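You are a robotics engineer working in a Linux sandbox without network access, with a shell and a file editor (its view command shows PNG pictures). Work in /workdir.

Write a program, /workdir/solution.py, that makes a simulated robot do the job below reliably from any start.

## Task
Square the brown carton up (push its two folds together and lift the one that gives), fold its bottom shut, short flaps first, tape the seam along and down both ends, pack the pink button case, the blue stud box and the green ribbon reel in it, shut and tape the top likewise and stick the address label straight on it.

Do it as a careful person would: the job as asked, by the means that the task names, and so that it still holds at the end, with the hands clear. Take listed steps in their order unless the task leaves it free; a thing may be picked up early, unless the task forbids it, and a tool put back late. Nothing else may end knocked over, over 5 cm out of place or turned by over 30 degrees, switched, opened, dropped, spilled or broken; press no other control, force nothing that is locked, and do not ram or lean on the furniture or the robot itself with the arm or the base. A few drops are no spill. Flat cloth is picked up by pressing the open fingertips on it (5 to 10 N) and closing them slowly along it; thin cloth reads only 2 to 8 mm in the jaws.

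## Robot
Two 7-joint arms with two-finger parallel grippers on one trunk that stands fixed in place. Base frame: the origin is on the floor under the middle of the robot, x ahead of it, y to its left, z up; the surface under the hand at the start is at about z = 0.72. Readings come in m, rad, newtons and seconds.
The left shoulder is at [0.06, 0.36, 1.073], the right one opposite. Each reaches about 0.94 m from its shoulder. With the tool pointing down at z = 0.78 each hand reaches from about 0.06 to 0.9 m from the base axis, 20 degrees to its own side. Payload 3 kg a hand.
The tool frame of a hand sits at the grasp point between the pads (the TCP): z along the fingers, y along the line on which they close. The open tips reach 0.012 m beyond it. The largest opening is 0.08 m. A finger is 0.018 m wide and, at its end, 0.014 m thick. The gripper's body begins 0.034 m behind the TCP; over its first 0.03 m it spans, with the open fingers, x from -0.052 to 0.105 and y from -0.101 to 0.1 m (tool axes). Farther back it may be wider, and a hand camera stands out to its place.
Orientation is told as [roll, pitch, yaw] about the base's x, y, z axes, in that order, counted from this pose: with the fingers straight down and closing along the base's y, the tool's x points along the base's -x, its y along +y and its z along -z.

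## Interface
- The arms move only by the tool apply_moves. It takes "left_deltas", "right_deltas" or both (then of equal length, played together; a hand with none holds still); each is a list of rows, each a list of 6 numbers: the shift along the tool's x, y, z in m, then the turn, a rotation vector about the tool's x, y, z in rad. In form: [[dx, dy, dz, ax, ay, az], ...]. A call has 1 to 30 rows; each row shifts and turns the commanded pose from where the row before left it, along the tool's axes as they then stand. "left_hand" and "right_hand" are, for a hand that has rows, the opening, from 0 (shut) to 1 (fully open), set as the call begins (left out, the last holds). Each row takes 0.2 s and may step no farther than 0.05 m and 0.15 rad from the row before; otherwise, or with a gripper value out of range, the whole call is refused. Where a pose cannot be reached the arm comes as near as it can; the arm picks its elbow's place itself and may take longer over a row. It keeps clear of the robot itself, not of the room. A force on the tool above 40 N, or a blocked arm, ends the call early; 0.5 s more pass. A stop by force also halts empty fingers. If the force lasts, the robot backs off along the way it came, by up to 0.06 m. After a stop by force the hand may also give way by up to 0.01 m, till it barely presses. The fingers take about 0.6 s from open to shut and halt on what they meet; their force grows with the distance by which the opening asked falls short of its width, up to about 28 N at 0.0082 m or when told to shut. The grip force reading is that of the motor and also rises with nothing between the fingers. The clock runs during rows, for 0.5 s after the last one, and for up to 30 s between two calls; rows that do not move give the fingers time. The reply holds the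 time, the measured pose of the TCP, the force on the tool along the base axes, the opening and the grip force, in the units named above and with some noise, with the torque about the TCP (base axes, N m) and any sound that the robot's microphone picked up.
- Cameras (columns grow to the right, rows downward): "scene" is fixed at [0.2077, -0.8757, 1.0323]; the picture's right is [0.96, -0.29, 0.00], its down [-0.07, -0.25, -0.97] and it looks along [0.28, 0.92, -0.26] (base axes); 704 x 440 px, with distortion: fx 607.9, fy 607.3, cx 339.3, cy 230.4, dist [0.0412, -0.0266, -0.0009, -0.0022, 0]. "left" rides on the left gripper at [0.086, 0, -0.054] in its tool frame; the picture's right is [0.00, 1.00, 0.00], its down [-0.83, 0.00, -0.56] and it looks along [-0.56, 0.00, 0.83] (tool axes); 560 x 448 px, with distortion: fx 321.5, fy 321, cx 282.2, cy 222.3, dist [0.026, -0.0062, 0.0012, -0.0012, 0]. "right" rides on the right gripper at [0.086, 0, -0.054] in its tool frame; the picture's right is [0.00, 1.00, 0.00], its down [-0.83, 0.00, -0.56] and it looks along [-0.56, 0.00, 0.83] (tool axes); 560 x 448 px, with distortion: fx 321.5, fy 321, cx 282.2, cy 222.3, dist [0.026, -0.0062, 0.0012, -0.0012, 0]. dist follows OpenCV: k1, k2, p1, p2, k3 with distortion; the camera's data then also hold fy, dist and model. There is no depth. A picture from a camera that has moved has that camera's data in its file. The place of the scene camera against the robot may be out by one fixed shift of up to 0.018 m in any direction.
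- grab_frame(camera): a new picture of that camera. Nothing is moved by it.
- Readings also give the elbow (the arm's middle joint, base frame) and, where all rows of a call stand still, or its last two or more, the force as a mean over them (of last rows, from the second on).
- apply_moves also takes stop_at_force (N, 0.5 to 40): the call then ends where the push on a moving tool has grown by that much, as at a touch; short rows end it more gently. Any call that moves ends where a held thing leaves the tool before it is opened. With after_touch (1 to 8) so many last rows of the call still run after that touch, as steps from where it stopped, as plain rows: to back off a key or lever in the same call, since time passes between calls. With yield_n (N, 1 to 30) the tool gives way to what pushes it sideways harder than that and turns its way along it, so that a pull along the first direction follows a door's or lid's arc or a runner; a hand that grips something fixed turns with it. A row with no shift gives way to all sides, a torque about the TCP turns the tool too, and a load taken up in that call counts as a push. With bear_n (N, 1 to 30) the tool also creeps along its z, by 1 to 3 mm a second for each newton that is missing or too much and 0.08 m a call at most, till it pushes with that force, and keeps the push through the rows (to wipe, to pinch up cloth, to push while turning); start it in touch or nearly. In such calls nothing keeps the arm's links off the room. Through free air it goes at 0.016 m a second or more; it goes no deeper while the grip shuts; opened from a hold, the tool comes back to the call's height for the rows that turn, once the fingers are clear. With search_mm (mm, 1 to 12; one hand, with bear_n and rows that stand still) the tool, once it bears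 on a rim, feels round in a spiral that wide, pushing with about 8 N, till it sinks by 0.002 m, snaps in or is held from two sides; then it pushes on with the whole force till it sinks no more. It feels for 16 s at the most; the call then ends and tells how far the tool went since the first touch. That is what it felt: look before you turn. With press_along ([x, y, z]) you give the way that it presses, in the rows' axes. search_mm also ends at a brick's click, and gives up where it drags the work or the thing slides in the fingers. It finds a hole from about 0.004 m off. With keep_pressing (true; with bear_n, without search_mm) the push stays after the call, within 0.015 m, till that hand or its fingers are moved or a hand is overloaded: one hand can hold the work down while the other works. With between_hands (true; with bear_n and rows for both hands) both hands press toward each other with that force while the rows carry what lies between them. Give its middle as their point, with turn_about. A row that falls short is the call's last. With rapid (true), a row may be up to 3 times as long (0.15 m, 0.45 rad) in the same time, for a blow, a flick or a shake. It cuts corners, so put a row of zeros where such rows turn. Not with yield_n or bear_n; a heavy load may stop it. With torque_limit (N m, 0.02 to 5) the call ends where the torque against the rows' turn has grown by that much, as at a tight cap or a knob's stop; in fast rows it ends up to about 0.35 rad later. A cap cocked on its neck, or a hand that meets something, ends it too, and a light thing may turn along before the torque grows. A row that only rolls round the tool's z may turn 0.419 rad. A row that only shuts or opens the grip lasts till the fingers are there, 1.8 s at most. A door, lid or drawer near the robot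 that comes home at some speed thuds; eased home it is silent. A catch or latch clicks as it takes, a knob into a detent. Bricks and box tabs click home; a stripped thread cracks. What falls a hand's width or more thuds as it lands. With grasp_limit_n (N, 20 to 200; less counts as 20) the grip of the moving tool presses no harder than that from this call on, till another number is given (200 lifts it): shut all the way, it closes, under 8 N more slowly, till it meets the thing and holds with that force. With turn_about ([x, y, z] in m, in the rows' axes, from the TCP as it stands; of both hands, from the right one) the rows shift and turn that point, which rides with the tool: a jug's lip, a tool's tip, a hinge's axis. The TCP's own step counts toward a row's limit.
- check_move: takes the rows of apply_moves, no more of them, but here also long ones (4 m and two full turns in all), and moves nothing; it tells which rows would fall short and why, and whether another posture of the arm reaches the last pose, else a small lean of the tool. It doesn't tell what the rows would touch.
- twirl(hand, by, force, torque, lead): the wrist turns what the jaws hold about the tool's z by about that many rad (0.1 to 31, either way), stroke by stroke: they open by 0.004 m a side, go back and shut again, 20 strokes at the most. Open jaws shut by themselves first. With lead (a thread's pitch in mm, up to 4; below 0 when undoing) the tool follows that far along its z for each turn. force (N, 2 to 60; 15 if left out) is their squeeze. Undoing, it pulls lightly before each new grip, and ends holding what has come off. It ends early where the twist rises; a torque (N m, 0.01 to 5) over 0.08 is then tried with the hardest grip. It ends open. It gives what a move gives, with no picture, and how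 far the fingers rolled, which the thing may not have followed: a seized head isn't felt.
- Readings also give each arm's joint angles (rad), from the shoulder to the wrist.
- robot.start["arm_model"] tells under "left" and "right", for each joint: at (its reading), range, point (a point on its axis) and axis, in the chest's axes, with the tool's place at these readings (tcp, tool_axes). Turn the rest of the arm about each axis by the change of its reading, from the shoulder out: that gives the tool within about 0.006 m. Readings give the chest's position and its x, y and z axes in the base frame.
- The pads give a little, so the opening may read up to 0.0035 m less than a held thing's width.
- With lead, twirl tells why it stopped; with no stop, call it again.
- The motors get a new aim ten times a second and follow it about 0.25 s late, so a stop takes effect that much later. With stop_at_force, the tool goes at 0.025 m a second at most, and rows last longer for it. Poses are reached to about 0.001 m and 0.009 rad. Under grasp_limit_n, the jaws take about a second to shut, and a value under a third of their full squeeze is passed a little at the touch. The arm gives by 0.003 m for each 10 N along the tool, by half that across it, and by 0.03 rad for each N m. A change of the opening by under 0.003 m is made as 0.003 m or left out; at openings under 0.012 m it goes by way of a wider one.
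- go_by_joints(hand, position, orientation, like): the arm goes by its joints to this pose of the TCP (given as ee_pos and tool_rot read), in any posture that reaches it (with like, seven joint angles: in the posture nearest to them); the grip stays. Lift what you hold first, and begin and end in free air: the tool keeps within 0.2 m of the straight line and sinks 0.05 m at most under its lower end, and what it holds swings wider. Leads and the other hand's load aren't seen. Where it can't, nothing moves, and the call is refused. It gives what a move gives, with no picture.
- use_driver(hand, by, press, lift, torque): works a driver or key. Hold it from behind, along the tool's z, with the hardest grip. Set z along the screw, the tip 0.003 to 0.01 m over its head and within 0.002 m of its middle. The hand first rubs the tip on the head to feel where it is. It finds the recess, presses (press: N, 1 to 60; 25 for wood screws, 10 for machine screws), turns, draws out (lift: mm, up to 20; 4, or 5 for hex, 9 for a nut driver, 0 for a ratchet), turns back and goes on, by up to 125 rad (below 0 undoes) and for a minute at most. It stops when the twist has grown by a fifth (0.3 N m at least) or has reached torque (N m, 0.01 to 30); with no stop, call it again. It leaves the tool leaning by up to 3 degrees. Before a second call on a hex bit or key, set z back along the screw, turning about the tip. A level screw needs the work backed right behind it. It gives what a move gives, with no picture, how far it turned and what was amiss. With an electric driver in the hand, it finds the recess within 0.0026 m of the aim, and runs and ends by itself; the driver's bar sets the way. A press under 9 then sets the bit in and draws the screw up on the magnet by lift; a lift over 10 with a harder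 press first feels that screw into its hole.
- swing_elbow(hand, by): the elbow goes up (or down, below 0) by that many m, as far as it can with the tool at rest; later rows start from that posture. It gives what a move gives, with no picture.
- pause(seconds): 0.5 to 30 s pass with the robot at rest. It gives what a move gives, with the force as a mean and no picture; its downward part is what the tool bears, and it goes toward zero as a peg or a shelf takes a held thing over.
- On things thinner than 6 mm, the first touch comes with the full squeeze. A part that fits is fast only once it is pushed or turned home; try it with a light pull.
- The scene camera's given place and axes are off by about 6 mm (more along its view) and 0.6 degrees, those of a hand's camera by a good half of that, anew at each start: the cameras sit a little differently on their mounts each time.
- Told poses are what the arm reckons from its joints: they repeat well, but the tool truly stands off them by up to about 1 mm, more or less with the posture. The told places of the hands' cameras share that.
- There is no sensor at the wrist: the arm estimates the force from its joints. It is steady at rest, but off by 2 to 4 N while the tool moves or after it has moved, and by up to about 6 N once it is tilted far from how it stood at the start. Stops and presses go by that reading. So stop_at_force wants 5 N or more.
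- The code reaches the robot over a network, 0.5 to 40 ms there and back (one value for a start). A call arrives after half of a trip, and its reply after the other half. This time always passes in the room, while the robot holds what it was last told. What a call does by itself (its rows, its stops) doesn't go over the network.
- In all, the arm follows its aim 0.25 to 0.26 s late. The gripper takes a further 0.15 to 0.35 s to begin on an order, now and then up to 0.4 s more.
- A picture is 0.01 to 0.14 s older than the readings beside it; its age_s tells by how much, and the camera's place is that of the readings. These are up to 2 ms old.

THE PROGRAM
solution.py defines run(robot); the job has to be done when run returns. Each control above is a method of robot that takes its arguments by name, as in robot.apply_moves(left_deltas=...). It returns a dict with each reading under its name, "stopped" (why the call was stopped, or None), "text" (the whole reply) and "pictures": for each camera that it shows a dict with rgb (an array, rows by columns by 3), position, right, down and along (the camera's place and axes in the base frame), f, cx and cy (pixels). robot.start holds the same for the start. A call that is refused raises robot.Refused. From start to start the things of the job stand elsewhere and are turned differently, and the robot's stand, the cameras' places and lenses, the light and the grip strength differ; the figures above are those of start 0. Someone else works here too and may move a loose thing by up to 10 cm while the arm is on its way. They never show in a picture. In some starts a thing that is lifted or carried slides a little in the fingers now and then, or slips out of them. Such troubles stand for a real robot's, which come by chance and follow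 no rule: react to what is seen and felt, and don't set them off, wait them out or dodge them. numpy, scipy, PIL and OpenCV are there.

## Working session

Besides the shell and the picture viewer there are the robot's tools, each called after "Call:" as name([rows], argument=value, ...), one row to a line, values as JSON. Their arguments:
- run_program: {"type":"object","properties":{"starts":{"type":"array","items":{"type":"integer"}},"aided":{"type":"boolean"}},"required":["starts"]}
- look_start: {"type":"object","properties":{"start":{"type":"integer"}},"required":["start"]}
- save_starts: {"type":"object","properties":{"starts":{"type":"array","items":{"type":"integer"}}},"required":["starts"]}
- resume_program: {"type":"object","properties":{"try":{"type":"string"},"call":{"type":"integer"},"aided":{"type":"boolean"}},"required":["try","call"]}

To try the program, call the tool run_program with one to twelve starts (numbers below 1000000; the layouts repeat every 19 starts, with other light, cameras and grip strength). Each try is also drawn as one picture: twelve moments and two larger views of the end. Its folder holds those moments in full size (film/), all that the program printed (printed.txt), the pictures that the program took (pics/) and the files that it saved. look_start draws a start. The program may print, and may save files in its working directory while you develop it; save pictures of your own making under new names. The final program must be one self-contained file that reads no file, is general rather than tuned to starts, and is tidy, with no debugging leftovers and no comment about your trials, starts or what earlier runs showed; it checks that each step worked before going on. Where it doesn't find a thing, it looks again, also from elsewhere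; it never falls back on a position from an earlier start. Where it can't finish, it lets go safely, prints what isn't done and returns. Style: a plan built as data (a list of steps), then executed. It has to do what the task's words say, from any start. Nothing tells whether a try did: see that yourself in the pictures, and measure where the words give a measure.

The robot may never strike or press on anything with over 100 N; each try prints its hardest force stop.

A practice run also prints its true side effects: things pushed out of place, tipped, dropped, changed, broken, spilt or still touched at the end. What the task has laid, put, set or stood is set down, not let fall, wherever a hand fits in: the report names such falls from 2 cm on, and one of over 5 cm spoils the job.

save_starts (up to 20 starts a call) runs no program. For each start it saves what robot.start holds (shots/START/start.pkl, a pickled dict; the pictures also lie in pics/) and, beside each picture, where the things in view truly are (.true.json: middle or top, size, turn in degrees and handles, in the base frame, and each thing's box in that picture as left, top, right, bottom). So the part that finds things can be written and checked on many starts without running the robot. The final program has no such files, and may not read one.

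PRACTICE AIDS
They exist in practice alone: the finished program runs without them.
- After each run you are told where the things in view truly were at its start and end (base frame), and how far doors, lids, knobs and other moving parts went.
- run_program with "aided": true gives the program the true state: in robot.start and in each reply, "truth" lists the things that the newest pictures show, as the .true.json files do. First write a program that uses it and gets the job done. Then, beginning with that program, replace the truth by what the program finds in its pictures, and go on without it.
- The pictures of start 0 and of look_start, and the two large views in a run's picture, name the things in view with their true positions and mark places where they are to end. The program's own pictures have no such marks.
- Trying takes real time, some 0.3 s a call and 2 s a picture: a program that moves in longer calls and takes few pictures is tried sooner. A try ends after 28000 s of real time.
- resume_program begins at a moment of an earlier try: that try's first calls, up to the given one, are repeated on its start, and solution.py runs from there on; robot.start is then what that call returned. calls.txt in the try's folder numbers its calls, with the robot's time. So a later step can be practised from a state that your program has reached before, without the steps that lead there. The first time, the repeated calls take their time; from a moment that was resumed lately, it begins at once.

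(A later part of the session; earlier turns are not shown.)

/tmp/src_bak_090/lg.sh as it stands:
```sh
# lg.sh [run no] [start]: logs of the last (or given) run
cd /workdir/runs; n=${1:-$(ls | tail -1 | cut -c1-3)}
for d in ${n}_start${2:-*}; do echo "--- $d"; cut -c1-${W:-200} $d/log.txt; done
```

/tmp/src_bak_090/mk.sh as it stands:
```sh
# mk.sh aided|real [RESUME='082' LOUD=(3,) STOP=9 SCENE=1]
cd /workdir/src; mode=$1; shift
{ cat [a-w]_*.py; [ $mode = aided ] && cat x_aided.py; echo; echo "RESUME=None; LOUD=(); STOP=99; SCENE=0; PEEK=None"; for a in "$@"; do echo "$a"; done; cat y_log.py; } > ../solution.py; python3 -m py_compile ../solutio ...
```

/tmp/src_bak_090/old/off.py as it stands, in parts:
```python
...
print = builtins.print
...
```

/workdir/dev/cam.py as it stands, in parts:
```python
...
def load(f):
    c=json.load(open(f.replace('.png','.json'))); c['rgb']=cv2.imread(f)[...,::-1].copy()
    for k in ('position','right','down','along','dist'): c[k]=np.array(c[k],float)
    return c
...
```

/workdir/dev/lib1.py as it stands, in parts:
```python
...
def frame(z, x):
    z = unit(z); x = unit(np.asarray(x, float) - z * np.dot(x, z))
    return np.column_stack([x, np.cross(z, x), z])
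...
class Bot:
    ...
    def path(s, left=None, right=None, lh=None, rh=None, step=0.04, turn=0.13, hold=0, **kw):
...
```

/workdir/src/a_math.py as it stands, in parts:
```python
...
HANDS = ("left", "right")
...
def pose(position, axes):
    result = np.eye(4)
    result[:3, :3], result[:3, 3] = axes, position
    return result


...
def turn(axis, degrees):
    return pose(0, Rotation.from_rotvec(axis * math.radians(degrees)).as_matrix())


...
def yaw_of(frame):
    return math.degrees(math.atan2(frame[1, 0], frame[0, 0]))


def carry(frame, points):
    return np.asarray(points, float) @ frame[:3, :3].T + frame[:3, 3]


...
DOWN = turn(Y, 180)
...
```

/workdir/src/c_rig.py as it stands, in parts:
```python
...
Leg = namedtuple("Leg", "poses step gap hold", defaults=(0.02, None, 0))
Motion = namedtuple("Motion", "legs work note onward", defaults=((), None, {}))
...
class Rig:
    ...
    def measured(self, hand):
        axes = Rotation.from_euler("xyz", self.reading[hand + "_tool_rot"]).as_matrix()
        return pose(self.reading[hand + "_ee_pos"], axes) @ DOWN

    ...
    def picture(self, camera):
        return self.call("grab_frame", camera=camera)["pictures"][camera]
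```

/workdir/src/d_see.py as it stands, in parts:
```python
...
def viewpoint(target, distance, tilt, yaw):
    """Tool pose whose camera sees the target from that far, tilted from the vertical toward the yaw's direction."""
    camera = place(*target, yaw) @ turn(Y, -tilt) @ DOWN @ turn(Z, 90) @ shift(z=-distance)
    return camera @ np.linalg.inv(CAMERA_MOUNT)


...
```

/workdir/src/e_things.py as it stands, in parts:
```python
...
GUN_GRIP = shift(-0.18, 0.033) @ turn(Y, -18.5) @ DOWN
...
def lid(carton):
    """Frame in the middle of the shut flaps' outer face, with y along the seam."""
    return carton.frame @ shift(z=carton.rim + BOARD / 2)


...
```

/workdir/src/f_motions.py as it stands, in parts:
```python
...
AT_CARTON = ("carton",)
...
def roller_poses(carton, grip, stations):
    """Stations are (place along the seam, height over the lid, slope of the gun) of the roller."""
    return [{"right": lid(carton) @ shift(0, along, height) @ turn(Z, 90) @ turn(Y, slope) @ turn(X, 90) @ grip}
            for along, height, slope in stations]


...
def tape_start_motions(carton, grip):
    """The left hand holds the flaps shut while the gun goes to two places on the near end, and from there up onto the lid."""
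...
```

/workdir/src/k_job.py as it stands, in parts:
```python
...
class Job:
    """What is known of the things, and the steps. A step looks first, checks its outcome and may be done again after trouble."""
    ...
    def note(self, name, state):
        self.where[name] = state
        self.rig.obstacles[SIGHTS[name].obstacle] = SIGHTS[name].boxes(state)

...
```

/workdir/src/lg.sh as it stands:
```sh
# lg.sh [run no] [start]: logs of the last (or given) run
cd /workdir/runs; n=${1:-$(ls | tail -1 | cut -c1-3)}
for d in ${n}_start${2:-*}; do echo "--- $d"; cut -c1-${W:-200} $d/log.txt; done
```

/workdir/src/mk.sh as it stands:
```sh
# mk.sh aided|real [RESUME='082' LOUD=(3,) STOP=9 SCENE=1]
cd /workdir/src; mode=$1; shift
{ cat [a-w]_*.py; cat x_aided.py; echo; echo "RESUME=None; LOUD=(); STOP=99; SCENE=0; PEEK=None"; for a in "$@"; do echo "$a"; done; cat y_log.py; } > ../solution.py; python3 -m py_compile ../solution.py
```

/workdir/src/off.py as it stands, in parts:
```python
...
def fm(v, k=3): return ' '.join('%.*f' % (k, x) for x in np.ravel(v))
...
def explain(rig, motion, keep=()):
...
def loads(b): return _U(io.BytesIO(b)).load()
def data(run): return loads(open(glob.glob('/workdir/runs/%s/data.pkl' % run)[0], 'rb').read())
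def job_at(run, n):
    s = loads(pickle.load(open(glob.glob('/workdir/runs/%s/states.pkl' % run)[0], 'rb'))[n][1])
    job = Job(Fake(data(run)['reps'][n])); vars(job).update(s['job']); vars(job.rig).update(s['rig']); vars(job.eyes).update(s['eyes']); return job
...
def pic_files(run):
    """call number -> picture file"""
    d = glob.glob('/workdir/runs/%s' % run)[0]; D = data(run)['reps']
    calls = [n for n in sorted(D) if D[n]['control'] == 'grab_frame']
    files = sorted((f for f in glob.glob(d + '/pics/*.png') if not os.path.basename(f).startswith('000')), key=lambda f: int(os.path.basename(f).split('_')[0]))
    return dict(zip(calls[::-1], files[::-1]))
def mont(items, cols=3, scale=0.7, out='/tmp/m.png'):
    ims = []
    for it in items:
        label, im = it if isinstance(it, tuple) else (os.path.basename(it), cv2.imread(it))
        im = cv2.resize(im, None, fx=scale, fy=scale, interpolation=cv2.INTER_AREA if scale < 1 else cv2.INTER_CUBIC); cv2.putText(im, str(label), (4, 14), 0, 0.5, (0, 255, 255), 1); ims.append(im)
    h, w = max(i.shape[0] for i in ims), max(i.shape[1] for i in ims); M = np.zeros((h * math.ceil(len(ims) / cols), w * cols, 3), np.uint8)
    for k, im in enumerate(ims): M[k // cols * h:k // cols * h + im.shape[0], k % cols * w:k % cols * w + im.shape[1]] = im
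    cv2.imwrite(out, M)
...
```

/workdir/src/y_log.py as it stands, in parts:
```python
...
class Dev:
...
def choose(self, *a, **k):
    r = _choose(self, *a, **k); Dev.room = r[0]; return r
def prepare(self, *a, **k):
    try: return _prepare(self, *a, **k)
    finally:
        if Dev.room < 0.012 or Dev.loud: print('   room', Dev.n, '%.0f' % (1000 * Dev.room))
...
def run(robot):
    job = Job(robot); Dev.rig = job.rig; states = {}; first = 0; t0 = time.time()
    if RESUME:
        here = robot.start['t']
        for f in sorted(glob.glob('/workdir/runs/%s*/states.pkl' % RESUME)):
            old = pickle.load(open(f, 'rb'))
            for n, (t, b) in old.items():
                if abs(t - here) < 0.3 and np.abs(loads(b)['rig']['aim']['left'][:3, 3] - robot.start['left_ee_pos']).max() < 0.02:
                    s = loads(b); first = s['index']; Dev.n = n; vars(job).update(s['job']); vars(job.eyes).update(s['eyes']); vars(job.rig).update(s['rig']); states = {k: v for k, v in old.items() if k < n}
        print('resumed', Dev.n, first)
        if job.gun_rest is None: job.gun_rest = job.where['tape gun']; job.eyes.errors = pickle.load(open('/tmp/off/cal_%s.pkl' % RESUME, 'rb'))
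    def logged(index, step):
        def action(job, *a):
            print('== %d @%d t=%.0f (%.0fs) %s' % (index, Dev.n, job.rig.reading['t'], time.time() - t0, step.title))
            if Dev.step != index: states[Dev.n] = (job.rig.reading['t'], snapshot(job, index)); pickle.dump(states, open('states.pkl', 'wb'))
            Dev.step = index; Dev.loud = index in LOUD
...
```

```bash
cd /workdir; sed -i 's/if abs(t - here) < 0.3 and/if abs(t - here) < 8 and/' src/y_log.py; sed -i "/if job.gun_rest is None: job.gun_rest/d" src/y_log.py; bash src/mk.sh real "RESUME='103_start64'" STOP=24
```

```text
(no output)
```

Call:
resume_program(try="103_start64", call=512)

```text
start 64: the program ran to its end; ended at 1177 s after 95 calls; force stops 0; side effects: none; picture: runs/105_start64/film.png
truly, at the start (base frame, m): brown carton middle [0.516, -0.107, 0.722], turned -86.0 degrees; pink button case middle [0.417, 0.126, 0.735], turned 147.0 degrees; brown carton inside top [0.474, -0.109, 0.793], turned -86.0 degrees; blue stud box middle [0.518, 0.065, 0.736], turned 108.0 degrees; green ribbon reel middle [0.697, -0.034, 0.734], turned -74.0 degrees; address label middle [0.669, 0.107, 0.795], turned -86.0 degrees; brown carton back wall middle [0.525, -0.247, 0.731], turned to 178.0 degrees (shut 90.0, open 0.0); brown carton back top flap middle [0.609, -0.241, 0.731], turned to 0.0 degrees (shut 90.0, open 0.0); brown carton back bottom flap middle [0.441, -0.252, 0.731], turned to 0.0 degrees (shut 90.0, open 0.0); brown carton front top flap middle [0.6, -0.102, 0.722], turned to 0.0 degrees (shut 90.0, open 0.0); red tape gun middle [0.549, -0.464, 0.749], turned 8.0 degrees; brown carton left wall middle [0.514, -0.072, 0.728], turned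 to 2.0 degrees (shut 90.0, open 0.0); brown carton left top flap middle [0.594, -0.067, 0.728], turned to 0.0 degrees (shut 90.0, open 0.0); brown carton front bottom flap middle [0.433, -0.112, 0.722], turned to 0.0 degrees (shut 90.0, open 0.0); label feeder middle [0.695, 0.109, 0.757], turned -86.0 degrees; brown carton left bottom flap middle [0.434, -0.077, 0.728], turned to 0.0 degrees (shut 90.0, open 0.0)
truly, at the end (base frame, m): brown carton middle [0.569, -0.201, 0.77], turned -119.0 degrees; address label middle [0.669, 0.107, 0.795], turned -86.0 degrees; brown carton right top flap middle [0.471, -0.23, 0.814], turned to 89.9 degrees (shut 90.0, open 0.0); brown carton left top flap middle [0.54, -0.106, 0.814], turned to 89.9 degrees (shut 90.0, open 0.0); brown carton back top flap middle [0.474, -0.151, 0.818], turned to 90.3 degrees (shut 90.0, open 0.0); brown carton right wall middle [0.454, -0.261, 0.77], turned to 89.1 degrees (shut 90.0, open 0.0); brown carton front top flap middle [0.538, -0.184, 0.818], turned to 90.2 degrees (shut 90.0, open 0.0); brown carton left wall middle [0.557, -0.074, 0.77], turned to 89.1 degrees (shut 90.0, open 0.0); brown carton back wall middle [0.442, -0.134, 0.77], turned to 90.9 degrees (shut 90.0, open 0.0); red tape gun middle [0.547, -0.465, 0.749], turned 9.0 degrees; label feeder middle [0.695, 0.109, 0.757], turned -86.0 degrees; rubber pad middle [0.512, -0.622, 0.724], turned -90.0 degrees
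truly, parts that move: brown carton back wall turns from 90 (shut) to 0 (open) degrees: 178 at the start, 90.9 to 178 on the way, 90.9 at the end; brown carton back top flap turns from 90 (shut) to 0 (open) degrees: 0 at the start, 0 to 90.4 on the way, 90.3 at the end; brown carton back bottom flap turns from 90 (shut) to 0 (open) degrees: 0 at the start, 0 to 0 on the way, 0 at the end; brown carton front top flap turns from 90 (shut) to 0 (open) degrees: 0 at the start, 0 to 90.3 on the way, 90.2 at the end; brown carton left wall turns from 90 (shut) to 0 (open) degrees: 2 at the start, 2 to 89.1 on the way, 89.1 at the end; brown carton left top flap turns from 90 (shut) to 0 (open) degrees: 0 at the start, 0 to 90 on the way, 89.9 at the end; brown carton front bottom flap turns from 90 (shut) to 0 (open) degrees: 0 at the start, 0 to 90.2 on the way, 90 at the end; brown carton left bottom flap turns from 90 (shut) to 0 (open) degrees: 0 at the start, 0 to 0 on the way, 0 at the end
Could not check the top tape: the tape doesn't run along the seam and down both ends
```

```bash
cd /workdir; W=170 bash src/lg.sh 105
```

```text
--- 105_start64
resumed 512 21
== 21 @512 t=1013 (0s) tape the top
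   find 521 held s0.53/0.11 off -5 -2 -0.2   
   DAB 566 -0.100 0.008 37.000 5 ['rip'] 21.9 0.0227
   heard 582 ['snap']
== 22 @582 t=1141 (224s) put the tape gun back
   find 596 tape s0.45/0.29 off -3 -2 -0.6   
== 23 @596 t=1164 (248s) check the top tape
   find 601 carton s0.24/0.63 off 13 16 3.5 85 84 90 90 89  
   tape 607 1.00 1.00 0.50
Could not check the top tape: the tape doesn't run along the seam and down both ends
== 27 @607 t=1177 (262s) take the hands away
== end @607 t=1177 (262s) cpu 7 {'go_by_joints': 104, 'apply_moves': 145, 'grab_frame': 6, 'pause': 1}
```

```bash
cd /workdir; exec 2>&1; cat >> src/off.py <<'E'
def tape_trace(run, a, b=None):
    DD = data(run); D = DD['reps']; S = pickle.load(open('/workdir/runs/%s/states.pkl' % run, 'rb')); n0 = max(k for k in S if k <= a); L = np.linalg.inv(lid(loads(S[n0][1])['job']['where']['carton']))
    T = lambda r: pose(r['right_ee_pos'], Rotation.from_euler('xyz', r['right_tool_rot']).as_matrix()) @ DOWN
    lk = [l for l in DD['looks'] if l[1] == 'held gun' and n0 < l[2][0]][0]; grip = turn(X, 90) @ np.linalg.inv(lk[5].frame) @ T(D[lk[2][0]])
    for n in range(a + 1, (b or min(k for k in [*S, max(D)] if k > a)) + 1):
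        r = D[n]
        if r['control'] != 'apply_moves' or n + 1 not in D: continue
        g = L @ T(r) @ np.linalg.inv(grip); ga = L @ D[n + 1]['aim']['right'] @ np.linalg.inv(grip); new = n - 1 not in D or r.get('heard') is not D[n - 1].get('heard')
        print(n, 'roller', fm(g[:3, 3] * 1000, 0), 'aim', fm(ga[1:3, 3] * 1000, 0), 'slope %.0f' % math.degrees(math.atan2(-g[2, 0], g[1, 0])), 'F', fm(L[:3, :3] @ r['right_wrist_force'], 0), 'g', r['right_finger_gap'], 'FL', fm(L[:3, :3] @ r['left_wrist_force'], 0), r.get('heard', '') if new else '')
E
python3 -c "
exec(open('/workdir/src/off.py').read())
tape_trace('105_start64',526)"
```

```text
532 roller -1 136 41 aim 136 40 slope 96 F -3 -1 -4 g 0.0219 FL -4 2 -1 
533 roller -1 136 41 aim 136 40 slope 96 F -3 -1 -4 g 0.0219 FL -3 2 9 
534 roller -1 136 41 aim 136 40 slope 96 F -3 -1 -4 g 0.0219 FL -1 1 10 
535 roller -0 123 -42 aim 124 -42 slope 106 F -2 -1 -4 g 0.0219 FL -0 1 10 
536 roller -0 118 -43 aim 113 -42 slope 105 F -2 4 -4 g 0.0221 FL -0 1 10 rip
537 roller -0 124 -42 aim 124 -43 slope 106 F -2 -1 -4 g 0.0219 FL -1 1 10 
538 roller -0 124 -14 aim 124 -14 slope 106 F -2 -1 -4 g 0.0219 FL -1 1 11 
539 roller -1 118 -15 aim 113 -14 slope 105 F -4 4 -4 g 0.0221 FL -0 1 11 rip
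540 roller 0 124 -14 aim 124 -14 slope 106 F -2 -2 -3 g 0.0219 FL -1 1 10 
541 roller -1 100 16 aim 100 16 slope 95 F -3 -0 -4 g 0.0219 FL -1 2 10 
542 roller 0 100 13 aim 100 9 slope 95 F -2 -0 6 g 0.0219 FL -0 1 10 rip
543 roller -0 82 13 aim 80 9 slope 85 F -1 1 8 g 0.0219 FL -0 1 10 rip
544 roller -0 81 13 aim 80 9 slope 85 F -0 1 8 g 0.0219 FL -1 4 -2 
549 roller -0 60 11 aim 57 9 slope 62 F -2 1 3 g 0.0224 FL -2 1 0 rip
550 roller -0 36 10 aim 34 8 slope 51 F -1 1 3 g 0.0224 FL -2 2 0 rip
551 roller -0 13 10 aim 11 8 slope 47 F -4 -1 3 g 0.0224 FL -2 1 -1 rip
552 roller -1 -10 9 aim -11 8 slope 45 F -2 -2 2 g 0.0224 FL -2 2 -1 rip, rip
553 roller 1 -31 9 aim -33 8 slope 43 F -4 -1 -0 g 0.0224 FL -3 2 -1 rip
554 roller -0 -54 9 aim -56 8 slope 41 F -4 0 1 g 0.0221 FL -2 2 -2 rip
555 roller -0 -76 9 aim -78 8 slope 39 F -3 -1 1 g 0.0221 FL -1 2 -1 rip
556 roller 0 -99 9 aim -100 8 slope 37 F -2 -1 0 g 0.0221 FL -0 3 -1 
557 roller -0 -98 8 aim -100 5 slope 36 F -2 -2 6 g 0.0224 FL -1 3 -1 
558 roller 0 -99 8 aim -100 8 slope 37 F -3 -1 1 g 0.0224 FL -0 3 -1 
559 roller -0 -98 5 aim -100 2 slope 36 F -2 -3 6 g 0.0227 FL -1 2 -1 
560 roller 0 -101 6 aim -100 8 slope 37 F -3 -0 -2 g 0.0227 FL -1 2 -2 
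561 roller -1 -97 2 aim -100 -1 slope 36 F -2 -2 6 g 0.0232 FL -1 1 -1 
562 roller -0 -101 6 aim -100 8 slope 37 F -3 -2 -3 g 0.0227 FL -0 2 -1 
563 roller -2 -97 -1 aim -100 -4 slope 36 F -3 -3 6 g 0.0235 FL 0 2 -0 
564 roller 0 -100 6 aim -100 8 slope 37 F -3 -3 -3 g 0.0227 FL -0 2 -1 
565 roller -1 -97 -4 aim -100 -7 slope 36 F -4 -3 5 g 0.024 FL -2 2 0 rip
566 roller 0 -100 7 aim -100 8 slope 37 F -3 -2 -1 g 0.0227 FL -0 1 0 
569 roller -0 -100 7 aim -100 8 slope 37 F -3 -3 -1 g 0.0224 FL -1 4 -1 
570 roller -0 -100 7 aim -100 8 slope 37 F -3 -3 -0 g 0.0224 FL -1 2 -0 
571 roller -0 -100 7 aim -100 8 slope 37 F -3 -3 -1 g 0.0224 FL -4 2 9 
572 roller 0 -125 -35 aim -123 -41 slope 20 F -1 -18 10 g 0.0267 FL -3 8 8 
573 roller 0 -115 -36 aim -114 -41 slope 20 F -2 -14 7 g 0.027 FL -2 9 7 rip
574 roller -1 -124 -44 aim -123 -41 slope 23 F -1 -2 -4 g 0.024 FL -1 8 7 
575 roller -0 -124 -42 aim -124 -41 slope 38 F -1 -3 -5 g 0.024 FL 0 7 7 
576 roller -2 -117 -42 aim -117 -41 slope 46 F -2 -3 -5 g 0.024 FL -0 7 8 
577 roller -1 -117 -42 aim -117 -41 slope 50 F -2 -1 -4 g 0.024 FL 0 7 7 
578 roller -1 -118 -41 aim -117 -41 slope 54 F -2 -3 -4 g 0.024 FL -1 7 8 
579 roller -0 -117 -41 aim -117 -41 slope 58 F -2 -1 -5 g 0.024 FL 0 6 7 
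580 roller -0 -125 19 aim -125 20 slope 56 F -2 -2 -4 g 0.024 FL -1 7 8 
581 roller -0 -125 19 aim -125 20 slope 56 F -3 -2 -3 g 0.024 FL -2 2 -0 
582 roller 1 -30 100 aim -30 100 slope 60 F -3 -1 -5 g 0.024 FL -1 2 -0 snap
```

```bash
cd /workdir; cat > /tmp/e.py <<'E'
_roll = Job.roll
def roll(self, carton, grip, stations):
    rig = self.rig
    if len(stations) > 2:
        tgt = carry(lid(carton), (0, -0.07, 0.01)); y = yaw_of(carton.frame)
        ms = [Motion([Leg([{'left': viewpoint(tgt, d, t, y + h), 'right': rig.aim['right']}])], AT_CARTON) for t, h, d in ((70, -50, 0.25), (65, -60, 0.27), (60, -70, 0.27), (70, -130, 0.25))]
        rig.play(rig.prepare(ms, keep=('right',)).legs)
        play = rig.play
        def peek(legs):
            for leg in legs:
                play([leg]); T = rig.picture('left')['truth']; c = T.get('brown carton'); print('   peek', Dev.n, c and (fm(c['centre']), c['yaw'], c['tilt']), [(n.split()[2], t['now']) for n, t in T.items() if 'top flap' in n], rig.sounds)
        rig.play = peek
        try: _roll(self, carton, grip, stations)
        finally: del rig.play
        raise SystemExit
    _roll(self, carton, grip, stations)
Job.roll = roll
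E
bash src/mk.sh real "RESUME='103_start64'" STOP=24 "$(cat /tmp/e.py)"
```

```text
(no output)
```

Call:
resume_program(try="103_start64", call=512, aided=true)

```text
start 64: the program ran to its end; ended at 1110 s after 51 calls; force stops 0; side effects: none; picture: runs/106_start64/film.png
truly, at the start (base frame, m): brown carton middle [0.516, -0.107, 0.722], turned -86.0 degrees; pink button case middle [0.417, 0.126, 0.735], turned 147.0 degrees; brown carton inside top [0.474, -0.109, 0.793], turned -86.0 degrees; blue stud box middle [0.518, 0.065, 0.736], turned 108.0 degrees; green ribbon reel middle [0.697, -0.034, 0.734], turned -74.0 degrees; address label middle [0.669, 0.107, 0.795], turned -86.0 degrees; brown carton back wall middle [0.525, -0.247, 0.731], turned to 178.0 degrees (shut 90.0, open 0.0); brown carton back top flap middle [0.609, -0.241, 0.731], turned to 0.0 degrees (shut 90.0, open 0.0); brown carton back bottom flap middle [0.441, -0.252, 0.731], turned to 0.0 degrees (shut 90.0, open 0.0); brown carton front top flap middle [0.6, -0.102, 0.722], turned to 0.0 degrees (shut 90.0, open 0.0); red tape gun middle [0.549, -0.464, 0.749], turned 8.0 degrees; brown carton left wall middle [0.514, -0.072, 0.728], turned to 2.0 degrees (shut 90.0, open 0.0); brown carton left top flap middle [0.594, -0.067, 0.728], turned to 0.0 degrees (shut 90.0, open 0.0); brown carton front bottom flap middle [0.433, -0.112, 0.722], turned to 0.0 degrees (shut 90.0, open 0.0); label feeder middle [0.695, 0.109, 0.757], turned -86.0 degrees; brown carton left bottom flap middle [0.434, -0.077, 0.728], turned to 0.0 degrees (shut 90.0, open 0.0)
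truly, at the end (base frame, m): brown carton middle [0.558, -0.216, 0.77], turned -118.0 degrees; address label middle [0.669, 0.107, 0.795], turned -86.0 degrees; red tape gun middle [0.55, -0.463, 0.749], turned 9.0 degrees; rubber pad middle [0.512, -0.622, 0.724], turned -90.0 degrees; blue thread cone middle [0.602, -0.66, 0.774], turned -90.0 degrees; red thread cone middle [0.682, -0.618, 0.774], turned -90.0 degrees; brown carton right wall middle [0.445, -0.278, 0.77], turned to 89.1 degrees (shut 90.0, open 0.0); brown carton right top flap middle [0.461, -0.246, 0.814], turned to 90.0 degrees (shut 90.0, open 0.0); rubber pad middle [0.437, -0.67, 0.724], turned -90.0 degrees; rubber pad middle [0.517, -0.71, 0.724], turned -90.0 degrees; brown carton front top flap middle [0.527, -0.199, 0.818], turned to 90.3 degrees (shut 90.0, open 0.0); yellow thread cone middle [0.682, -0.703, 0.774], turned -90.0 degrees; brown carton back top flap middle [0.462, -0.167, 0.818], turned to 90.3 degrees (shut 90.0, open 0.0); brown carton back wall middle [0.43, -0.151, 0.77], turned to 90.9 degrees (shut 90.0, open 0.0); brown carton left top flap middle [0.527, -0.12, 0.814], turned to 90.0 degrees (shut 90.0, open 0.0); brown carton left wall middle [0.543, -0.088, 0.77], turned to 89.1 degrees (shut 90.0, open 0.0)
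truly, parts that move: brown carton back wall turns from 90 (shut) to 0 (open) degrees: 178 at the start, 90.9 to 178 on the way, 90.9 at the end; brown carton back top flap turns from 90 (shut) to 0 (open) degrees: 0 at the start, 0 to 90.3 on the way, 90.3 at the end; brown carton back bottom flap turns from 90 (shut) to 0 (open) degrees: 0 at the start, 0 to 0 on the way, 0 at the end; brown carton front top flap turns from 90 (shut) to 0 (open) degrees: 0 at the start, 0 to 90.3 on the way, 90.3 at the end; brown carton left wall turns from 90 (shut) to 0 (open) degrees: 2 at the start, 2 to 89.1 on the way, 89.1 at the end; brown carton left top flap turns from 90 (shut) to 0 (open) degrees: 0 at the start, 0 to 90 on the way, 90 at the end; brown carton front bottom flap turns from 90 (shut) to 0 (open) degrees: 0 at the start, 0 to 90.2 on the way, 90.1 at the end; brown carton left bottom flap turns from 90 (shut) to 0 (open) degrees: 0 at the start, 0 to 0 on the way, 0 at the end
Could not tape the top: there is no room for the hands
```

```bash
cd /workdir; W=170 bash src/lg.sh 106; python3 -c "
exec(open('/workdir/src/off.py').read())
tape_trace('106_start64',538)"
```

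```text
--- 106_start64
resumed 512 21
== 21 @512 t=1013 (0s) tape the top
   gun truth [0.592, -0.004, 0.999] -122.0 90 fit 0.591 -0.004 1.001
   find 521 held s0.53/0.11 off -4 -1 0.1   
   room 548 -27
Could not tape the top: there is no room for the hands
   heard 549 ['snap']
   find 555 carton s0.27/0.45 off 13 -3 4.5 88 88 89 90 89  
== 27 @563 t=1110 (193s) take the hands away
== end @563 t=1110 (193s) cpu 4 {'go_by_joints': 108, 'apply_moves': 77, 'grab_frame': 3, 'pause': 1}
539 roller -1 117 -15 aim 113 -14 slope 105 F -4 3 -4 g 0.0219 FL -0 2 9 rip
540 roller -0 123 -14 aim 124 -14 slope 106 F -3 -1 -4 g 0.0219 FL -0 2 9 
541 roller 1 99 16 aim 100 16 slope 95 F -1 -1 -3 g 0.0219 FL -1 2 8 
542 roller 0 100 12 aim 100 9 slope 95 F -2 1 4 g 0.0219 FL -1 2 8 rip
543 roller 0 80 12 aim 80 9 slope 85 F -3 -1 6 g 0.0219 FL -0 2 8 rip
544 roller -0 80 12 aim 80 9 slope 85 F -3 -1 6 g 0.0219 FL -2 2 -0 
549 roller -0 79 109 aim 80 112 slope 85 F -2 -1 -3 g 0.0219 FL -2 2 -2 snap
554 roller 243 -192 270 aim -192 269 slope 32 F 1 -0 -3 g 0.0219 FL -3 1 -0 
559 roller 347 -158 -53 aim -159 -53 slope 0 F 0 -0 -3 g 0.0219 FL -2 2 1 
560 roller 348 -159 -72 aim -159 -72 slope 0 F -1 1 -2 g 0.0219 FL -0 3 0 
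561 roller 348 -158 -72 aim -159 -72 slope 0 F 0 0 1 g 0.05 FL -0 3 1 
```

```bash
cd /workdir; python3 - <<'E'
s=open('/tmp/e.py').read()
s=s.replace("AT_CARTON) for t, h, d in ((70, -50, 0.25), (65, -60, 0.27), (60, -70, 0.27), (70, -130, 0.25))]","AT_CARTON, None, {'right': [p['right'] for p in roller_poses(carton, grip, stations)]}) for h in (-20, -35, -50, -125, -65) for t in (60, 72) for d in (0.33, 0.39)]")
open('/tmp/e.py','w').write(s)
E
cat > /tmp/a.py <<'E'
exec(open('/workdir/src/off.py').read())
job=job_at('103_start64',512); rig=job.rig; D=data('106_start64')['reps']; rig.reading.update(D[548]); rig.aim={h:rig.measured(h) for h in HANDS}
carton=job.where['carton']._replace(short=90,long=90); job.note('carton',carton); tgt = carry(lid(carton), (0, -0.07, 0.01)); y = yaw_of(carton.frame)
for h in (-20,-35,-50,-65,-80,-125,-140):
  print(h,[int(1000*rig.choose([Motion([Leg([{'left': viewpoint(tgt, d, t, y + h), 'right': rig.aim['right']}])], AT_CARTON)],keep=('right',))[0]) for t in (60,72,82) for d in (0.3,0.36,0.42)])
E
python3 /tmp/a.py
```

```text
-20 [91, 106, 81, 43, 65, 92, 106, 79, 39]
-35 [49, 90, 84, 53, 100, 106, 40, 106, 73]
-50 [12, 44, 90, 4, 48, 96, 14, 64, 68]
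-65 [-18, 3, 53, -38, -1, 52, -26, 18, 69]
-80 [-35, -28, 17, -56, -27, 31, -41, -4, 49]
-125 [-61, -1000, -1000, -1000, -1000, -1000, -1000, -1000, -1000]
-140 [-1000, -1000, -1000, -1000, -1000, -1000, -1000, -1000, -1000]
```

```bash
cd /workdir; sed -i 's/for h in (-20, -35, -50, -125, -65) for t in (60, 72) for d in (0.33, 0.39)/for h in (-20, -35) for t in (72, 60) for d in (0.3, 0.36)/' /tmp/e.py; bash src/mk.sh real "RESUME='103_start64'" STOP=24 "$(cat /tmp/e.py)"
```

```text
(no output)
```

Call:
resume_program(try="103_start64", call=512, aided=true)

```text
start 64: the program ran to its end; ended at 1120 s after 91 calls; force stops 0; side effects: tape gun is still touched; picture: runs/107_start64/film.png
truly, at the start (base frame, m): brown carton middle [0.516, -0.107, 0.722], turned -86.0 degrees; pink button case middle [0.417, 0.126, 0.735], turned 147.0 degrees; brown carton inside top [0.474, -0.109, 0.793], turned -86.0 degrees; blue stud box middle [0.518, 0.065, 0.736], turned 108.0 degrees; green ribbon reel middle [0.697, -0.034, 0.734], turned -74.0 degrees; address label middle [0.669, 0.107, 0.795], turned -86.0 degrees; brown carton back wall middle [0.525, -0.247, 0.731], turned to 178.0 degrees (shut 90.0, open 0.0); brown carton back top flap middle [0.609, -0.241, 0.731], turned to 0.0 degrees (shut 90.0, open 0.0); brown carton back bottom flap middle [0.441, -0.252, 0.731], turned to 0.0 degrees (shut 90.0, open 0.0); brown carton front top flap middle [0.6, -0.102, 0.722], turned to 0.0 degrees (shut 90.0, open 0.0); red tape gun middle [0.549, -0.464, 0.749], turned 8.0 degrees; brown carton left wall middle [0.514, -0.072, 0.728], turned to 2.0 degrees (shut 90.0, open 0.0); brown carton left top flap middle [0.594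, -0.067, 0.728], turned to 0.0 degrees (shut 90.0, open 0.0); brown carton front bottom flap middle [0.433, -0.112, 0.722], turned to 0.0 degrees (shut 90.0, open 0.0); label feeder middle [0.695, 0.109, 0.757], turned -86.0 degrees; brown carton left bottom flap middle [0.434, -0.077, 0.728], turned to 0.0 degrees (shut 90.0, open 0.0)
truly, at the end (base frame, m): brown carton middle [0.559, -0.215, 0.77], turned -117.0 degrees; address label middle [0.669, 0.107, 0.795], turned -86.0 degrees; red tape gun middle [0.391, -0.328, 0.953], turned 57.0 degrees; brown carton back top flap middle [0.463, -0.167, 0.818], turned to 90.3 degrees (shut 90.0, open 0.0); brown carton back wall middle [0.431, -0.151, 0.77], turned to 90.9 degrees (shut 90.0, open 0.0); brown carton right top flap middle [0.462, -0.246, 0.814], turned to 90.0 degrees (shut 90.0, open 0.0); brown carton right wall middle [0.446, -0.278, 0.77], turned to 89.1 degrees (shut 90.0, open 0.0); brown carton left top flap middle [0.528, -0.12, 0.814], turned to 90.0 degrees (shut 90.0, open 0.0); brown carton front top flap middle [0.528, -0.199, 0.818], turned to 90.2 degrees (shut 90.0, open 0.0); brown carton back bottom flap middle [0.463, -0.167, 0.722], turned to 90.0 degrees (shut 90.0, open 0.0); brown carton left wall middle [0.544, -0.088, 0.77], turned to 89.1 degrees (shut 90.0, open 0.0); rubber pad middle [0.512, -0.622, 0.724], turned -90.0 degrees; rubber pad middle [0.437, -0.67, 0.724], turned -90.0 degrees; blue thread cone middle [0.602, -0.66, 0.774], turned -90.0 degrees; rubber pad middle [0.517, -0.71, 0.724], turned -90.0 degrees; red thread cone middle [0.682, -0.618, 0.774], turned -90.0 degrees
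truly, parts that move: brown carton back wall turns from 90 (shut) to 0 (open) degrees: 178 at the start, 90.9 to 178 on the way, 90.9 at the end; brown carton back top flap turns from 90 (shut) to 0 (open) degrees: 0 at the start, 0 to 90.4 on the way, 90.3 at the end; brown carton back bottom flap turns from 90 (shut) to 0 (open) degrees: 0 at the start, 0 to 90 on the way, 90 at the end; brown carton front top flap turns from 90 (shut) to 0 (open) degrees: 0 at the start, 0 to 90.3 on the way, 90.2 at the end; brown carton left wall turns from 90 (shut) to 0 (open) degrees: 2 at the start, 2 to 89.1 on the way, 89.1 at the end; brown carton left top flap turns from 90 (shut) to 0 (open) degrees: 0 at the start, 0 to 90 on the way, 90 at the end; brown carton front bottom flap turns from 90 (shut) to 0 (open) degrees: 0 at the start, 0 to 90.2 on the way, 90 at the end; brown carton left bottom flap turns from 90 (shut) to 0 (open) degrees: 0 at the start, 0 to 0 on the way, 0 at the end
```

```bash
cd /workdir; W=170 bash src/lg.sh 107; python3 -c "
exec(open('/workdir/src/off.py').read())
tape_trace('107_start64',541)"
```

```text
--- 107_start64
resumed 512 21
== 21 @512 t=1013 (0s) tape the top
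   gun truth [0.592, -0.004, 0.998] -120.0 90 fit 0.592 -0.004 1.001
   find 521 held s0.53/0.10 off -4 -1 0.1   
   peek 553 ('0.559 -0.215 0.770', -117.0, 90) [('back', 90.4), ('front', 90.3), ('left', 90.0), ('right', 90.0)] ['rip']
   peek 555 ('0.559 -0.215 0.770', -117.0, 90) [('right', 90.0), ('back', 90.3), ('front', 90.3), ('left', 90.0)] ['rip']
   peek 557 ('0.559 -0.215 0.770', -117.0, 90) [('right', 90.0), ('back', 90.3), ('front', 90.3), ('left', 90.0)] ['rip']
   peek 559 ('0.559 -0.215 0.770', -117.0, 90) [('right', 90.0), ('back', 90.3), ('front', 90.3), ('left', 90.0)] ['rip', 'rip']
   peek 561 ('0.559 -0.215 0.770', -117.0, 90) [('right', 90.0), ('back', 90.3), ('front', 90.3), ('left', 90.0)] ['rip']
   peek 563 ('0.559 -0.215 0.770', -117.0, 90) [('right', 90.0), ('back', 90.3), ('left', 90.0), ('front', 90.3)] ['rip']
   peek 565 ('0.559 -0.215 0.770', -117.0, 90) [('back', 90.3), ('right', 90.0), ('left', 90.0), ('front', 90.3)] []
   peek 567 ('0.559 -0.215 0.770', -117.0, 90) [('back', 90.3), ('right', 90.0), ('left', 90.0), ('front', 90.3)] []
   peek 569 ('0.559 -0.215 0.770', -117.0, 90) [('back', 90.3), ('right', 90.0), ('left', 90.0), ('front', 90.3)] []
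   peek 571 ('0.559 -0.215 0.770', -117.0, 90) [('back', 90.3), ('right', 90.0), ('left', 90.0), ('front', 90.3)] []
   peek 573 ('0.559 -0.215 0.770', -117.0, 90) [('back', 90.3), ('right', 90.0), ('left', 90.0), ('front', 90.3)] []
   peek 575 ('0.559 -0.215 0.770', -117.0, 90) [('right', 90.0), ('back', 90.3), ('left', 90.0), ('front', 90.3)] []
   peek 577 ('0.559 -0.215 0.770', -117.0, 90) [('back', 90.3), ('right', 90.0), ('left', 90.0), ('front', 90.3)] []
   peek 579 ('0.559 -0.215 0.770', -117.0, 90) [('right', 90.0), ('back', 90.3), ('left', 90.0), ('front', 90.3)] ['rip']
   peek 581 ('0.559 -0.215 0.770', -117.0, 90) [('back', 90.3), ('right', 90.0), ('left', 90.0), ('front', 90.2)] ['rip']
   DAB 581 -0.078 0.008 39.220 8 ['rip'] 21.7 0.0227
   peek 583 ('0.559 -0.215 0.770', -117.0, 90) [('back', 90.3), ('right', 90.0), ('left', 90.0), ('front', 90.2)] []
   peek 585 ('0.559 -0.215 0.770', -117.0, 90) [('back', 90.3), ('right', 90.0), ('left', 90.0), ('front', 90.2)] []
   peek 587 ('0.559 -0.215 0.770', -117.0, 90) [('back', 90.3), ('right', 90.0), ('left', 90.0), ('front', 90.2)] []
   peek 589 ('0.559 -0.215 0.770', -117.0, 90) [('back', 90.3), ('right', 90.0), ('left', 90.0), ('front', 90.2)] []
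   peek 591 ('0.559 -0.215 0.770', -117.0, 90) [('back', 90.3), ('right', 90.0), ('left', 90.0), ('front', 90.2)] []
   peek 593 ('0.559 -0.215 0.770', -117.0, 90) [('back', 90.3), ('right', 90.0), ('left', 90.0), ('front', 90.2)] []
   peek 595 ('0.559 -0.215 0.770', -117.0, 90) [('back', 90.3), ('right', 90.0), ('left', 90.0), ('front', 90.2)] []
   peek 597 ('0.559 -0.215 0.770', -117.0, 90) [('back', 90.3), ('right', 90.0), ('left', 90.0), ('front', 90.2)] []
   peek 599 ('0.559 -0.215 0.770', -117.0, 90) [('back', 90.3), ('right', 90.0), ('left', 90.0), ('front', 90.2)] []
   peek 601 ('0.559 -0.215 0.770', -117.0, 90) [('back', 90.3), ('right', 90.0), ('left', 90.0), ('front', 90.2)] ['rip']
   peek 603 ('0.559 -0.215 0.770', -117.0, 90) [('back', 90.3), ('right', 90.0), ('left', 90.0), ('front', 90.2)] ['rip']
   DAB 603 -0.100 0.008 37.000 10 ['rip'] 22.0 0.0227
== end @603 t=1120 (262s) cpu 4 {'go_by_joints': 94, 'apply_moves': 131, 'grab_frame': 34}
542 roller 1 100 16 aim 100 16 slope 95 F -3 -1 -3 g 0.0219 FL 0 1 9 
543 roller 1 100 13 aim 100 9 slope 95 F -3 -0 7 g 0.0219 FL 1 1 8 rip
544 roller -0 81 12 aim 80 9 slope 85 F -4 4 7 g 0.0219 FL 1 1 8 rip
545 roller -0 81 12 aim 80 9 slope 85 F -3 3 8 g 0.0219 FL -2 3 -1 
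551 roller 0 80 12 aim 80 9 slope 85 F -4 0 8 g 0.0219 FL 0 5 1 
552 roller 0 59 11 aim 57 9 slope 62 F -3 -0 3 g 0.0221 FL 1 5 0 rip
554 roller -0 36 10 aim 34 8 slope 51 F -4 -1 5 g 0.0221 FL 0 4 1 rip
556 roller 0 13 10 aim 11 8 slope 47 F -3 -1 3 g 0.0221 FL -1 4 -1 rip
558 roller 0 -10 10 aim -11 8 slope 45 F -3 -1 -0 g 0.0221 FL -1 3 -1 rip, rip
560 roller -0 -32 10 aim -33 8 slope 43 F -3 1 1 g 0.0221 FL -1 2 -2 rip
562 roller -0 -54 9 aim -56 8 slope 41 F -3 -1 -0 g 0.0221 FL -0 2 -2 rip
564 roller 1 -77 9 aim -78 8 slope 38 F -2 -2 3 g 0.0221 FL -0 2 -1 
566 roller 0 -76 8 aim -78 5 slope 38 F -2 -2 6 g 0.0224 FL -0 2 -1 
568 roller 1 -78 8 aim -78 8 slope 39 F -2 -1 -1 g 0.0224 FL -0 2 -1 
570 roller 0 -76 6 aim -78 2 slope 38 F -3 -2 5 g 0.0227 FL -1 2 -1 
572 roller 1 -79 7 aim -78 8 slope 40 F -2 -1 -2 g 0.0227 FL -1 2 -1 
574 roller -0 -75 3 aim -78 -1 slope 38 F -4 -3 5 g 0.0232 FL -1 2 -1 
576 roller 0 -79 7 aim -78 8 slope 40 F -2 -2 -2 g 0.0227 FL 0 1 -1 
578 roller -1 -75 -1 aim -78 -4 slope 38 F -3 -2 3 g 0.0238 FL -0 2 -1 rip
580 roller 0 -79 7 aim -78 8 slope 40 F -3 -2 -1 g 0.0227 FL -0 2 -0 
582 roller 0 -99 8 aim -100 7 slope 37 F -2 -2 2 g 0.0224 FL 0 2 0 
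584 roller -0 -98 7 aim -100 4 slope 36 F -3 -4 5 g 0.0224 FL 1 2 0 
586 roller 0 -99 7 aim -100 7 slope 37 F -3 -2 1 g 0.0224 FL 1 2 1 
588 roller -1 -97 4 aim -100 1 slope 36 F -2 -3 7 g 0.023 FL 0 2 0 
590 roller 0 -101 5 aim -100 7 slope 37 F -2 -1 0 g 0.0227 FL 1 1 0 
592 roller -1 -97 1 aim -100 -2 slope 36 F -2 -2 6 g 0.0232 FL 1 1 -0 
594 roller 1 -100 5 aim -100 7 slope 37 F -2 -2 -2 g 0.0227 FL 1 0 0 
596 roller -1 -97 -1 aim -100 -5 slope 36 F -2 -2 6 g 0.0238 FL 1 0 -0 
598 roller 0 -100 6 aim -100 7 slope 37 F -2 -1 -2 g 0.0227 FL 1 1 0 
600 roller -1 -97 -4 aim -100 -8 slope 36 F -2 -2 7 g 0.0243 FL 1 1 1 rip
602 roller 1 -100 5 aim -100 7 slope 37 F -2 -2 -2 g 0.0227 FL -1 1 0 
```

```bash
cd /workdir; python3 -c "
exec(open('/workdir/src/off.py').read())
P=pic_files('107_start64'); mont([(n,cv2.imread(P[n])[110:330,130:430]) for n in (559,563,565,567,579,583,585,601,603)],cols=3,scale=1.4)"
```

```text
(no output)
```

View /tmp/m.png

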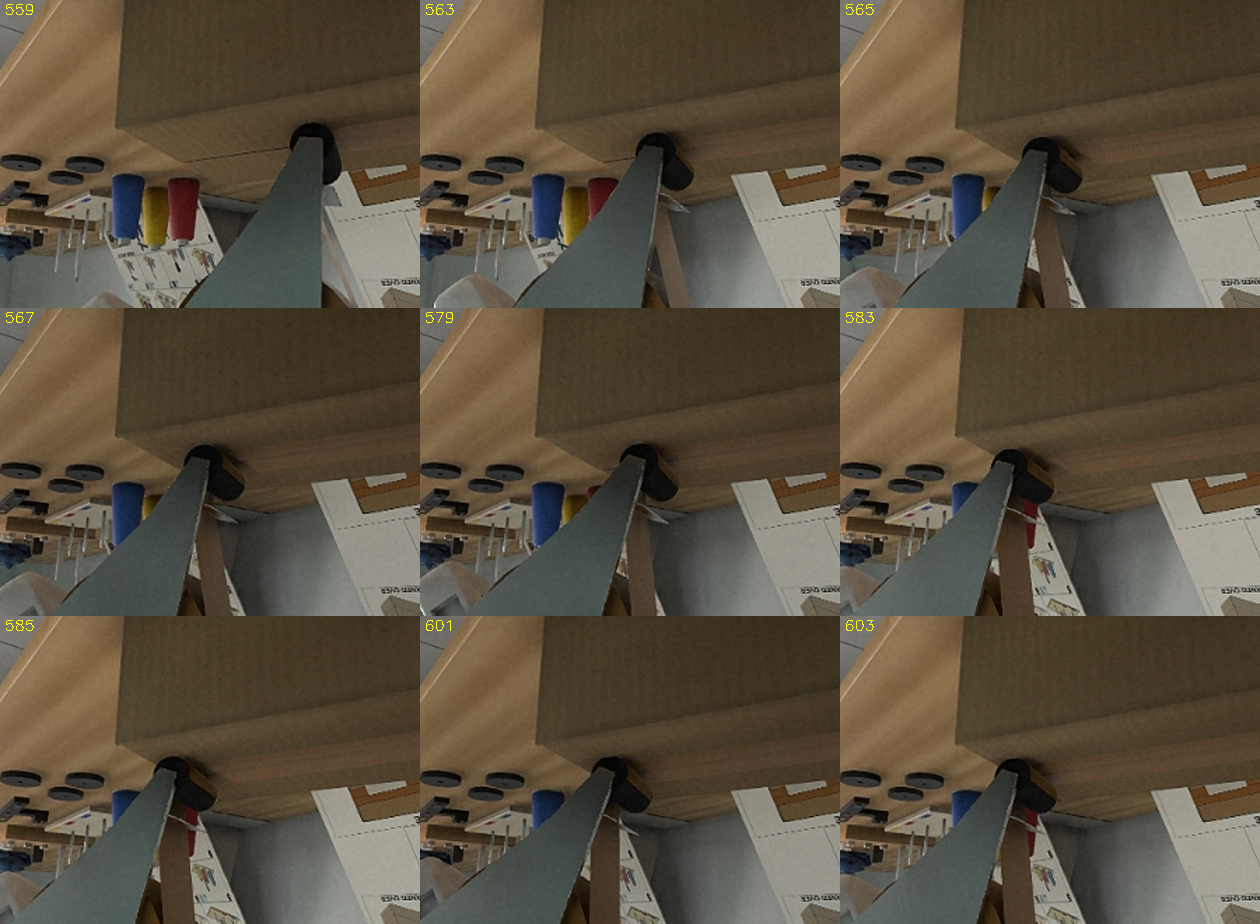

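```bash
cd /workdir; exec 2>&1; cat > /tmp/a.py <<'E'
exec(open('/workdir/src/off.py').read())
OLD=ALONG
def mk(s0,s1): return [(a,0.008,s) for a,s in zip(np.linspace(0.057,-0.1,8),np.linspace(s0,s1,8))]+[(-0.1,0.011,37)]
V={'old':OLD,'80-75':mk(80,75),'75-62':mk(75,62),'68-55':mk(68,55)}
runs=sorted(glob.glob('/workdir/runs/10[23]_start*'))[int(sys.argv[1])::2]
for d in runs:
    run=os.path.basename(d); S=pickle.load(open(d+'/states.pkl','rb'))
    for n in sorted(S):
        i=loads(S[n][1])['index']
        if i not in (8,21): continue
        job=job_at(run,n); c=job.where['carton']._replace(short=90,long=90); job.note('carton',c); out=[]
        for k,v in V.items():
            ALONG=v; r,g,m=job.rig.choose(tape_start_motions(c,GUN_GRIP)); out.append('%s %3d'%(k,1000*r))
            if k=='80-75': ex=explain(job.rig,m)
        print(run[9:],i,fm(c.frame[:2,3],2),'%.0f'%yaw_of(c.frame),' | '.join(out),'  ',ex,flush=True)
E
(python3 /tmp/a.py 0 > /tmp/o0 &  python3 /tmp/a.py 1 > /tmp/o1; wait); cat /tmp/o0 /tmp/o1
```

```text
27 8 0.40 -0.10 -21 old  33 | 80-75  24 | 75-62  24 | 68-55  24    24 arms @46%; 25 l:stand b19 @92%
27 21 0.41 -0.10 -22 old  22 | 80-75  22 | 75-62  22 | 68-55  22    22 r:clutter b30 @72%; 27 r:leaflet b30 @19%
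29 8 0.43 -0.25 -29 old  18 | 80-75  18 | 75-62  18 | 68-55  18    18 arms @0%; 72 r:wall b30 @20%
32 8 0.48 -0.20 -32 old  20 | 80-75  20 | 75-62  20 | 68-55  20    20 arms @46%; 25 l:stand b13 @92%
32 21 0.48 -0.20 -32 old  20 | 80-75  20 | 75-62  20 | 68-55  20    20 r:feeder b63 @19%; 21 arms @0%
35 8 0.40 -0.16 -16 old  26 | 80-75  26 | 75-62  26 | 68-55  26    26 l:stand b13 @29%; 26 arms @0%
35 21 0.41 -0.16 -16 old  25 | 80-75  21 | 75-62  21 | 68-55  21    21 arms @0%; 22 l:stand b13 @92%
38 8 0.40 -0.18 -16 old  22 | 80-75  21 | 75-62  21 | 68-55  22    21 arms @0%; 35 l:stand b19 @92%
38 21 0.40 -0.19 -16 old  25 | 80-75  25 | 75-62  25 | 68-55  25    25 r:clutter b30 @72%; 27 arms @0%
42 8 0.42 -0.13 -19 old  22 | 80-75  22 | 75-62  22 | 68-55  22    22 arms @46%; 30 l:stand b13 @29%
42 21 0.42 -0.14 -18 old  22 | 80-75  22 | 75-62  22 | 68-55  22    22 arms @0%; 23 l:stand b13 @92%
42 21 0.42 -0.14 -18 old  22 | 80-75  22 | 75-62  22 | 68-55  22    22 arms @0%; 24 l:stand b13 @92%
49 8 0.48 -0.17 -32 old  24 | 80-75  24 | 75-62  24 | 68-55  24    24 arms @46%; 27 l:stand b13 @92%
49 21 0.49 -0.18 -32 old  30 | 80-75  30 | 75-62  30 | 68-55  30    30 r:leaflet b30 @19%; 30 arms @46%
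60 8 0.40 -0.20 -15 old  17 | 80-75  17 | 75-62  17 | 68-55  17    17 arms @0%; 48 l:stand b19 @92%
60 21 0.40 -0.21 -16 old  26 | 80-75  26 | 75-62  26 | 68-55  26    26 arms @0%; 30 l:stand b13 @92%
64 8 0.49 -0.17 -32 old  19 | 80-75  14 | 75-62  14 | 68-55  14    14 arms @46%; 15 l:stand b13 @92%
64 21 0.49 -0.17 -32 old  33 | 80-75  33 | 75-62  33 | 68-55  33    33 r:feeder b63 @19%; 34 r:leaflet b30 @19%
64 21 0.48 -0.17 -33 old  26 | 80-75  26 | 75-62  26 | 68-55  26    26 arms @46%; 33 r:feeder b63 @19%
28 8 0.48 -0.19 -32 old  24 | 80-75  24 | 75-62  24 | 68-55  24    24 arms @46%; 36 l:stand b13 @92%
28 21 0.48 -0.19 -33 old  27 | 80-75  27 | 75-62  27 | 68-55  27    27 r:leaflet b30 @19%; 31 l:stand b13 @92%
31 8 0.48 -0.20 -32 old  18 | 80-75  18 | 75-62  18 | 68-55  18    18 arms @46%; 24 l:stand b13 @92%
31 21 0.49 -0.20 -31 old  22 | 80-75  22 | 75-62  22 | 68-55  22    22 r:feeder b63 @19%; 23 arms @0%
33 8 0.40 -0.18 -16 old  18 | 80-75  28 | 75-62  28 | 68-55  18    28 arms @76%; 37 l:stand b19 @92%
33 21 0.40 -0.19 -16 old  26 | 80-75  26 | 75-62  26 | 68-55  26    26 r:clutter b30 @72%; 30 arms @0%
37 8 0.40 -0.23 -16 old  15 | 80-75  15 | 75-62  15 | 68-55  15    20 arms @46%; 57 r:own @72% [r m0.03 s0.2]
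37 21 0.40 -0.23 -16 old  27 | 80-75  27 | 75-62  27 | 68-55  27    27 r:clutter b30 @72%; 28 arms @0%
40 8 0.40 -0.16 -21 old  23 | 80-75  23 | 75-62  23 | 68-55  23    23 arms @0%; 32 l:stand b19 @92%
48 8 0.44 -0.25 -29 old  24 | 80-75  24 | 75-62  24 | 68-55  24    24 arms @0%; 69 r:wall b30 @20% [r m0.08 s0.1]
48 21 0.43 -0.26 -28 old  25 | 80-75  25 | 75-62  25 | 68-55  25    25 r:feeder b63 @19%; 26 arms @0%
53 8 0.40 -0.25 -25 old  26 | 80-75  26 | 75-62  26 | 68-55  26    26 arms @0%; 59 r:wall b30 @19% [r m0.09 s0.1]
53 21 0.40 -0.26 -26 old  14 | 80-75  14 | 75-62  14 | 68-55  14    14 r:feeder b63 @19%; 15 arms @96%
53 21 0.40 -0.26 -26 old  14 | 80-75  14 | 75-62  14 | 68-55  14    14 r:feeder b63 @19%; 29 r:leaflet b30 @19%
62 8 0.38 -0.17 -11 old  21 | 80-75  21 | 75-62  21 | 68-55  21    21 arms @0%; 44 l:stand b19 @92% [r m0.09 s0.1]
62 21 0.38 -0.18 -11 old  32 | 80-75  32 | 75-62  32 | 68-55  32    32 l:stand b13 @92%; 36 arms @0%
```

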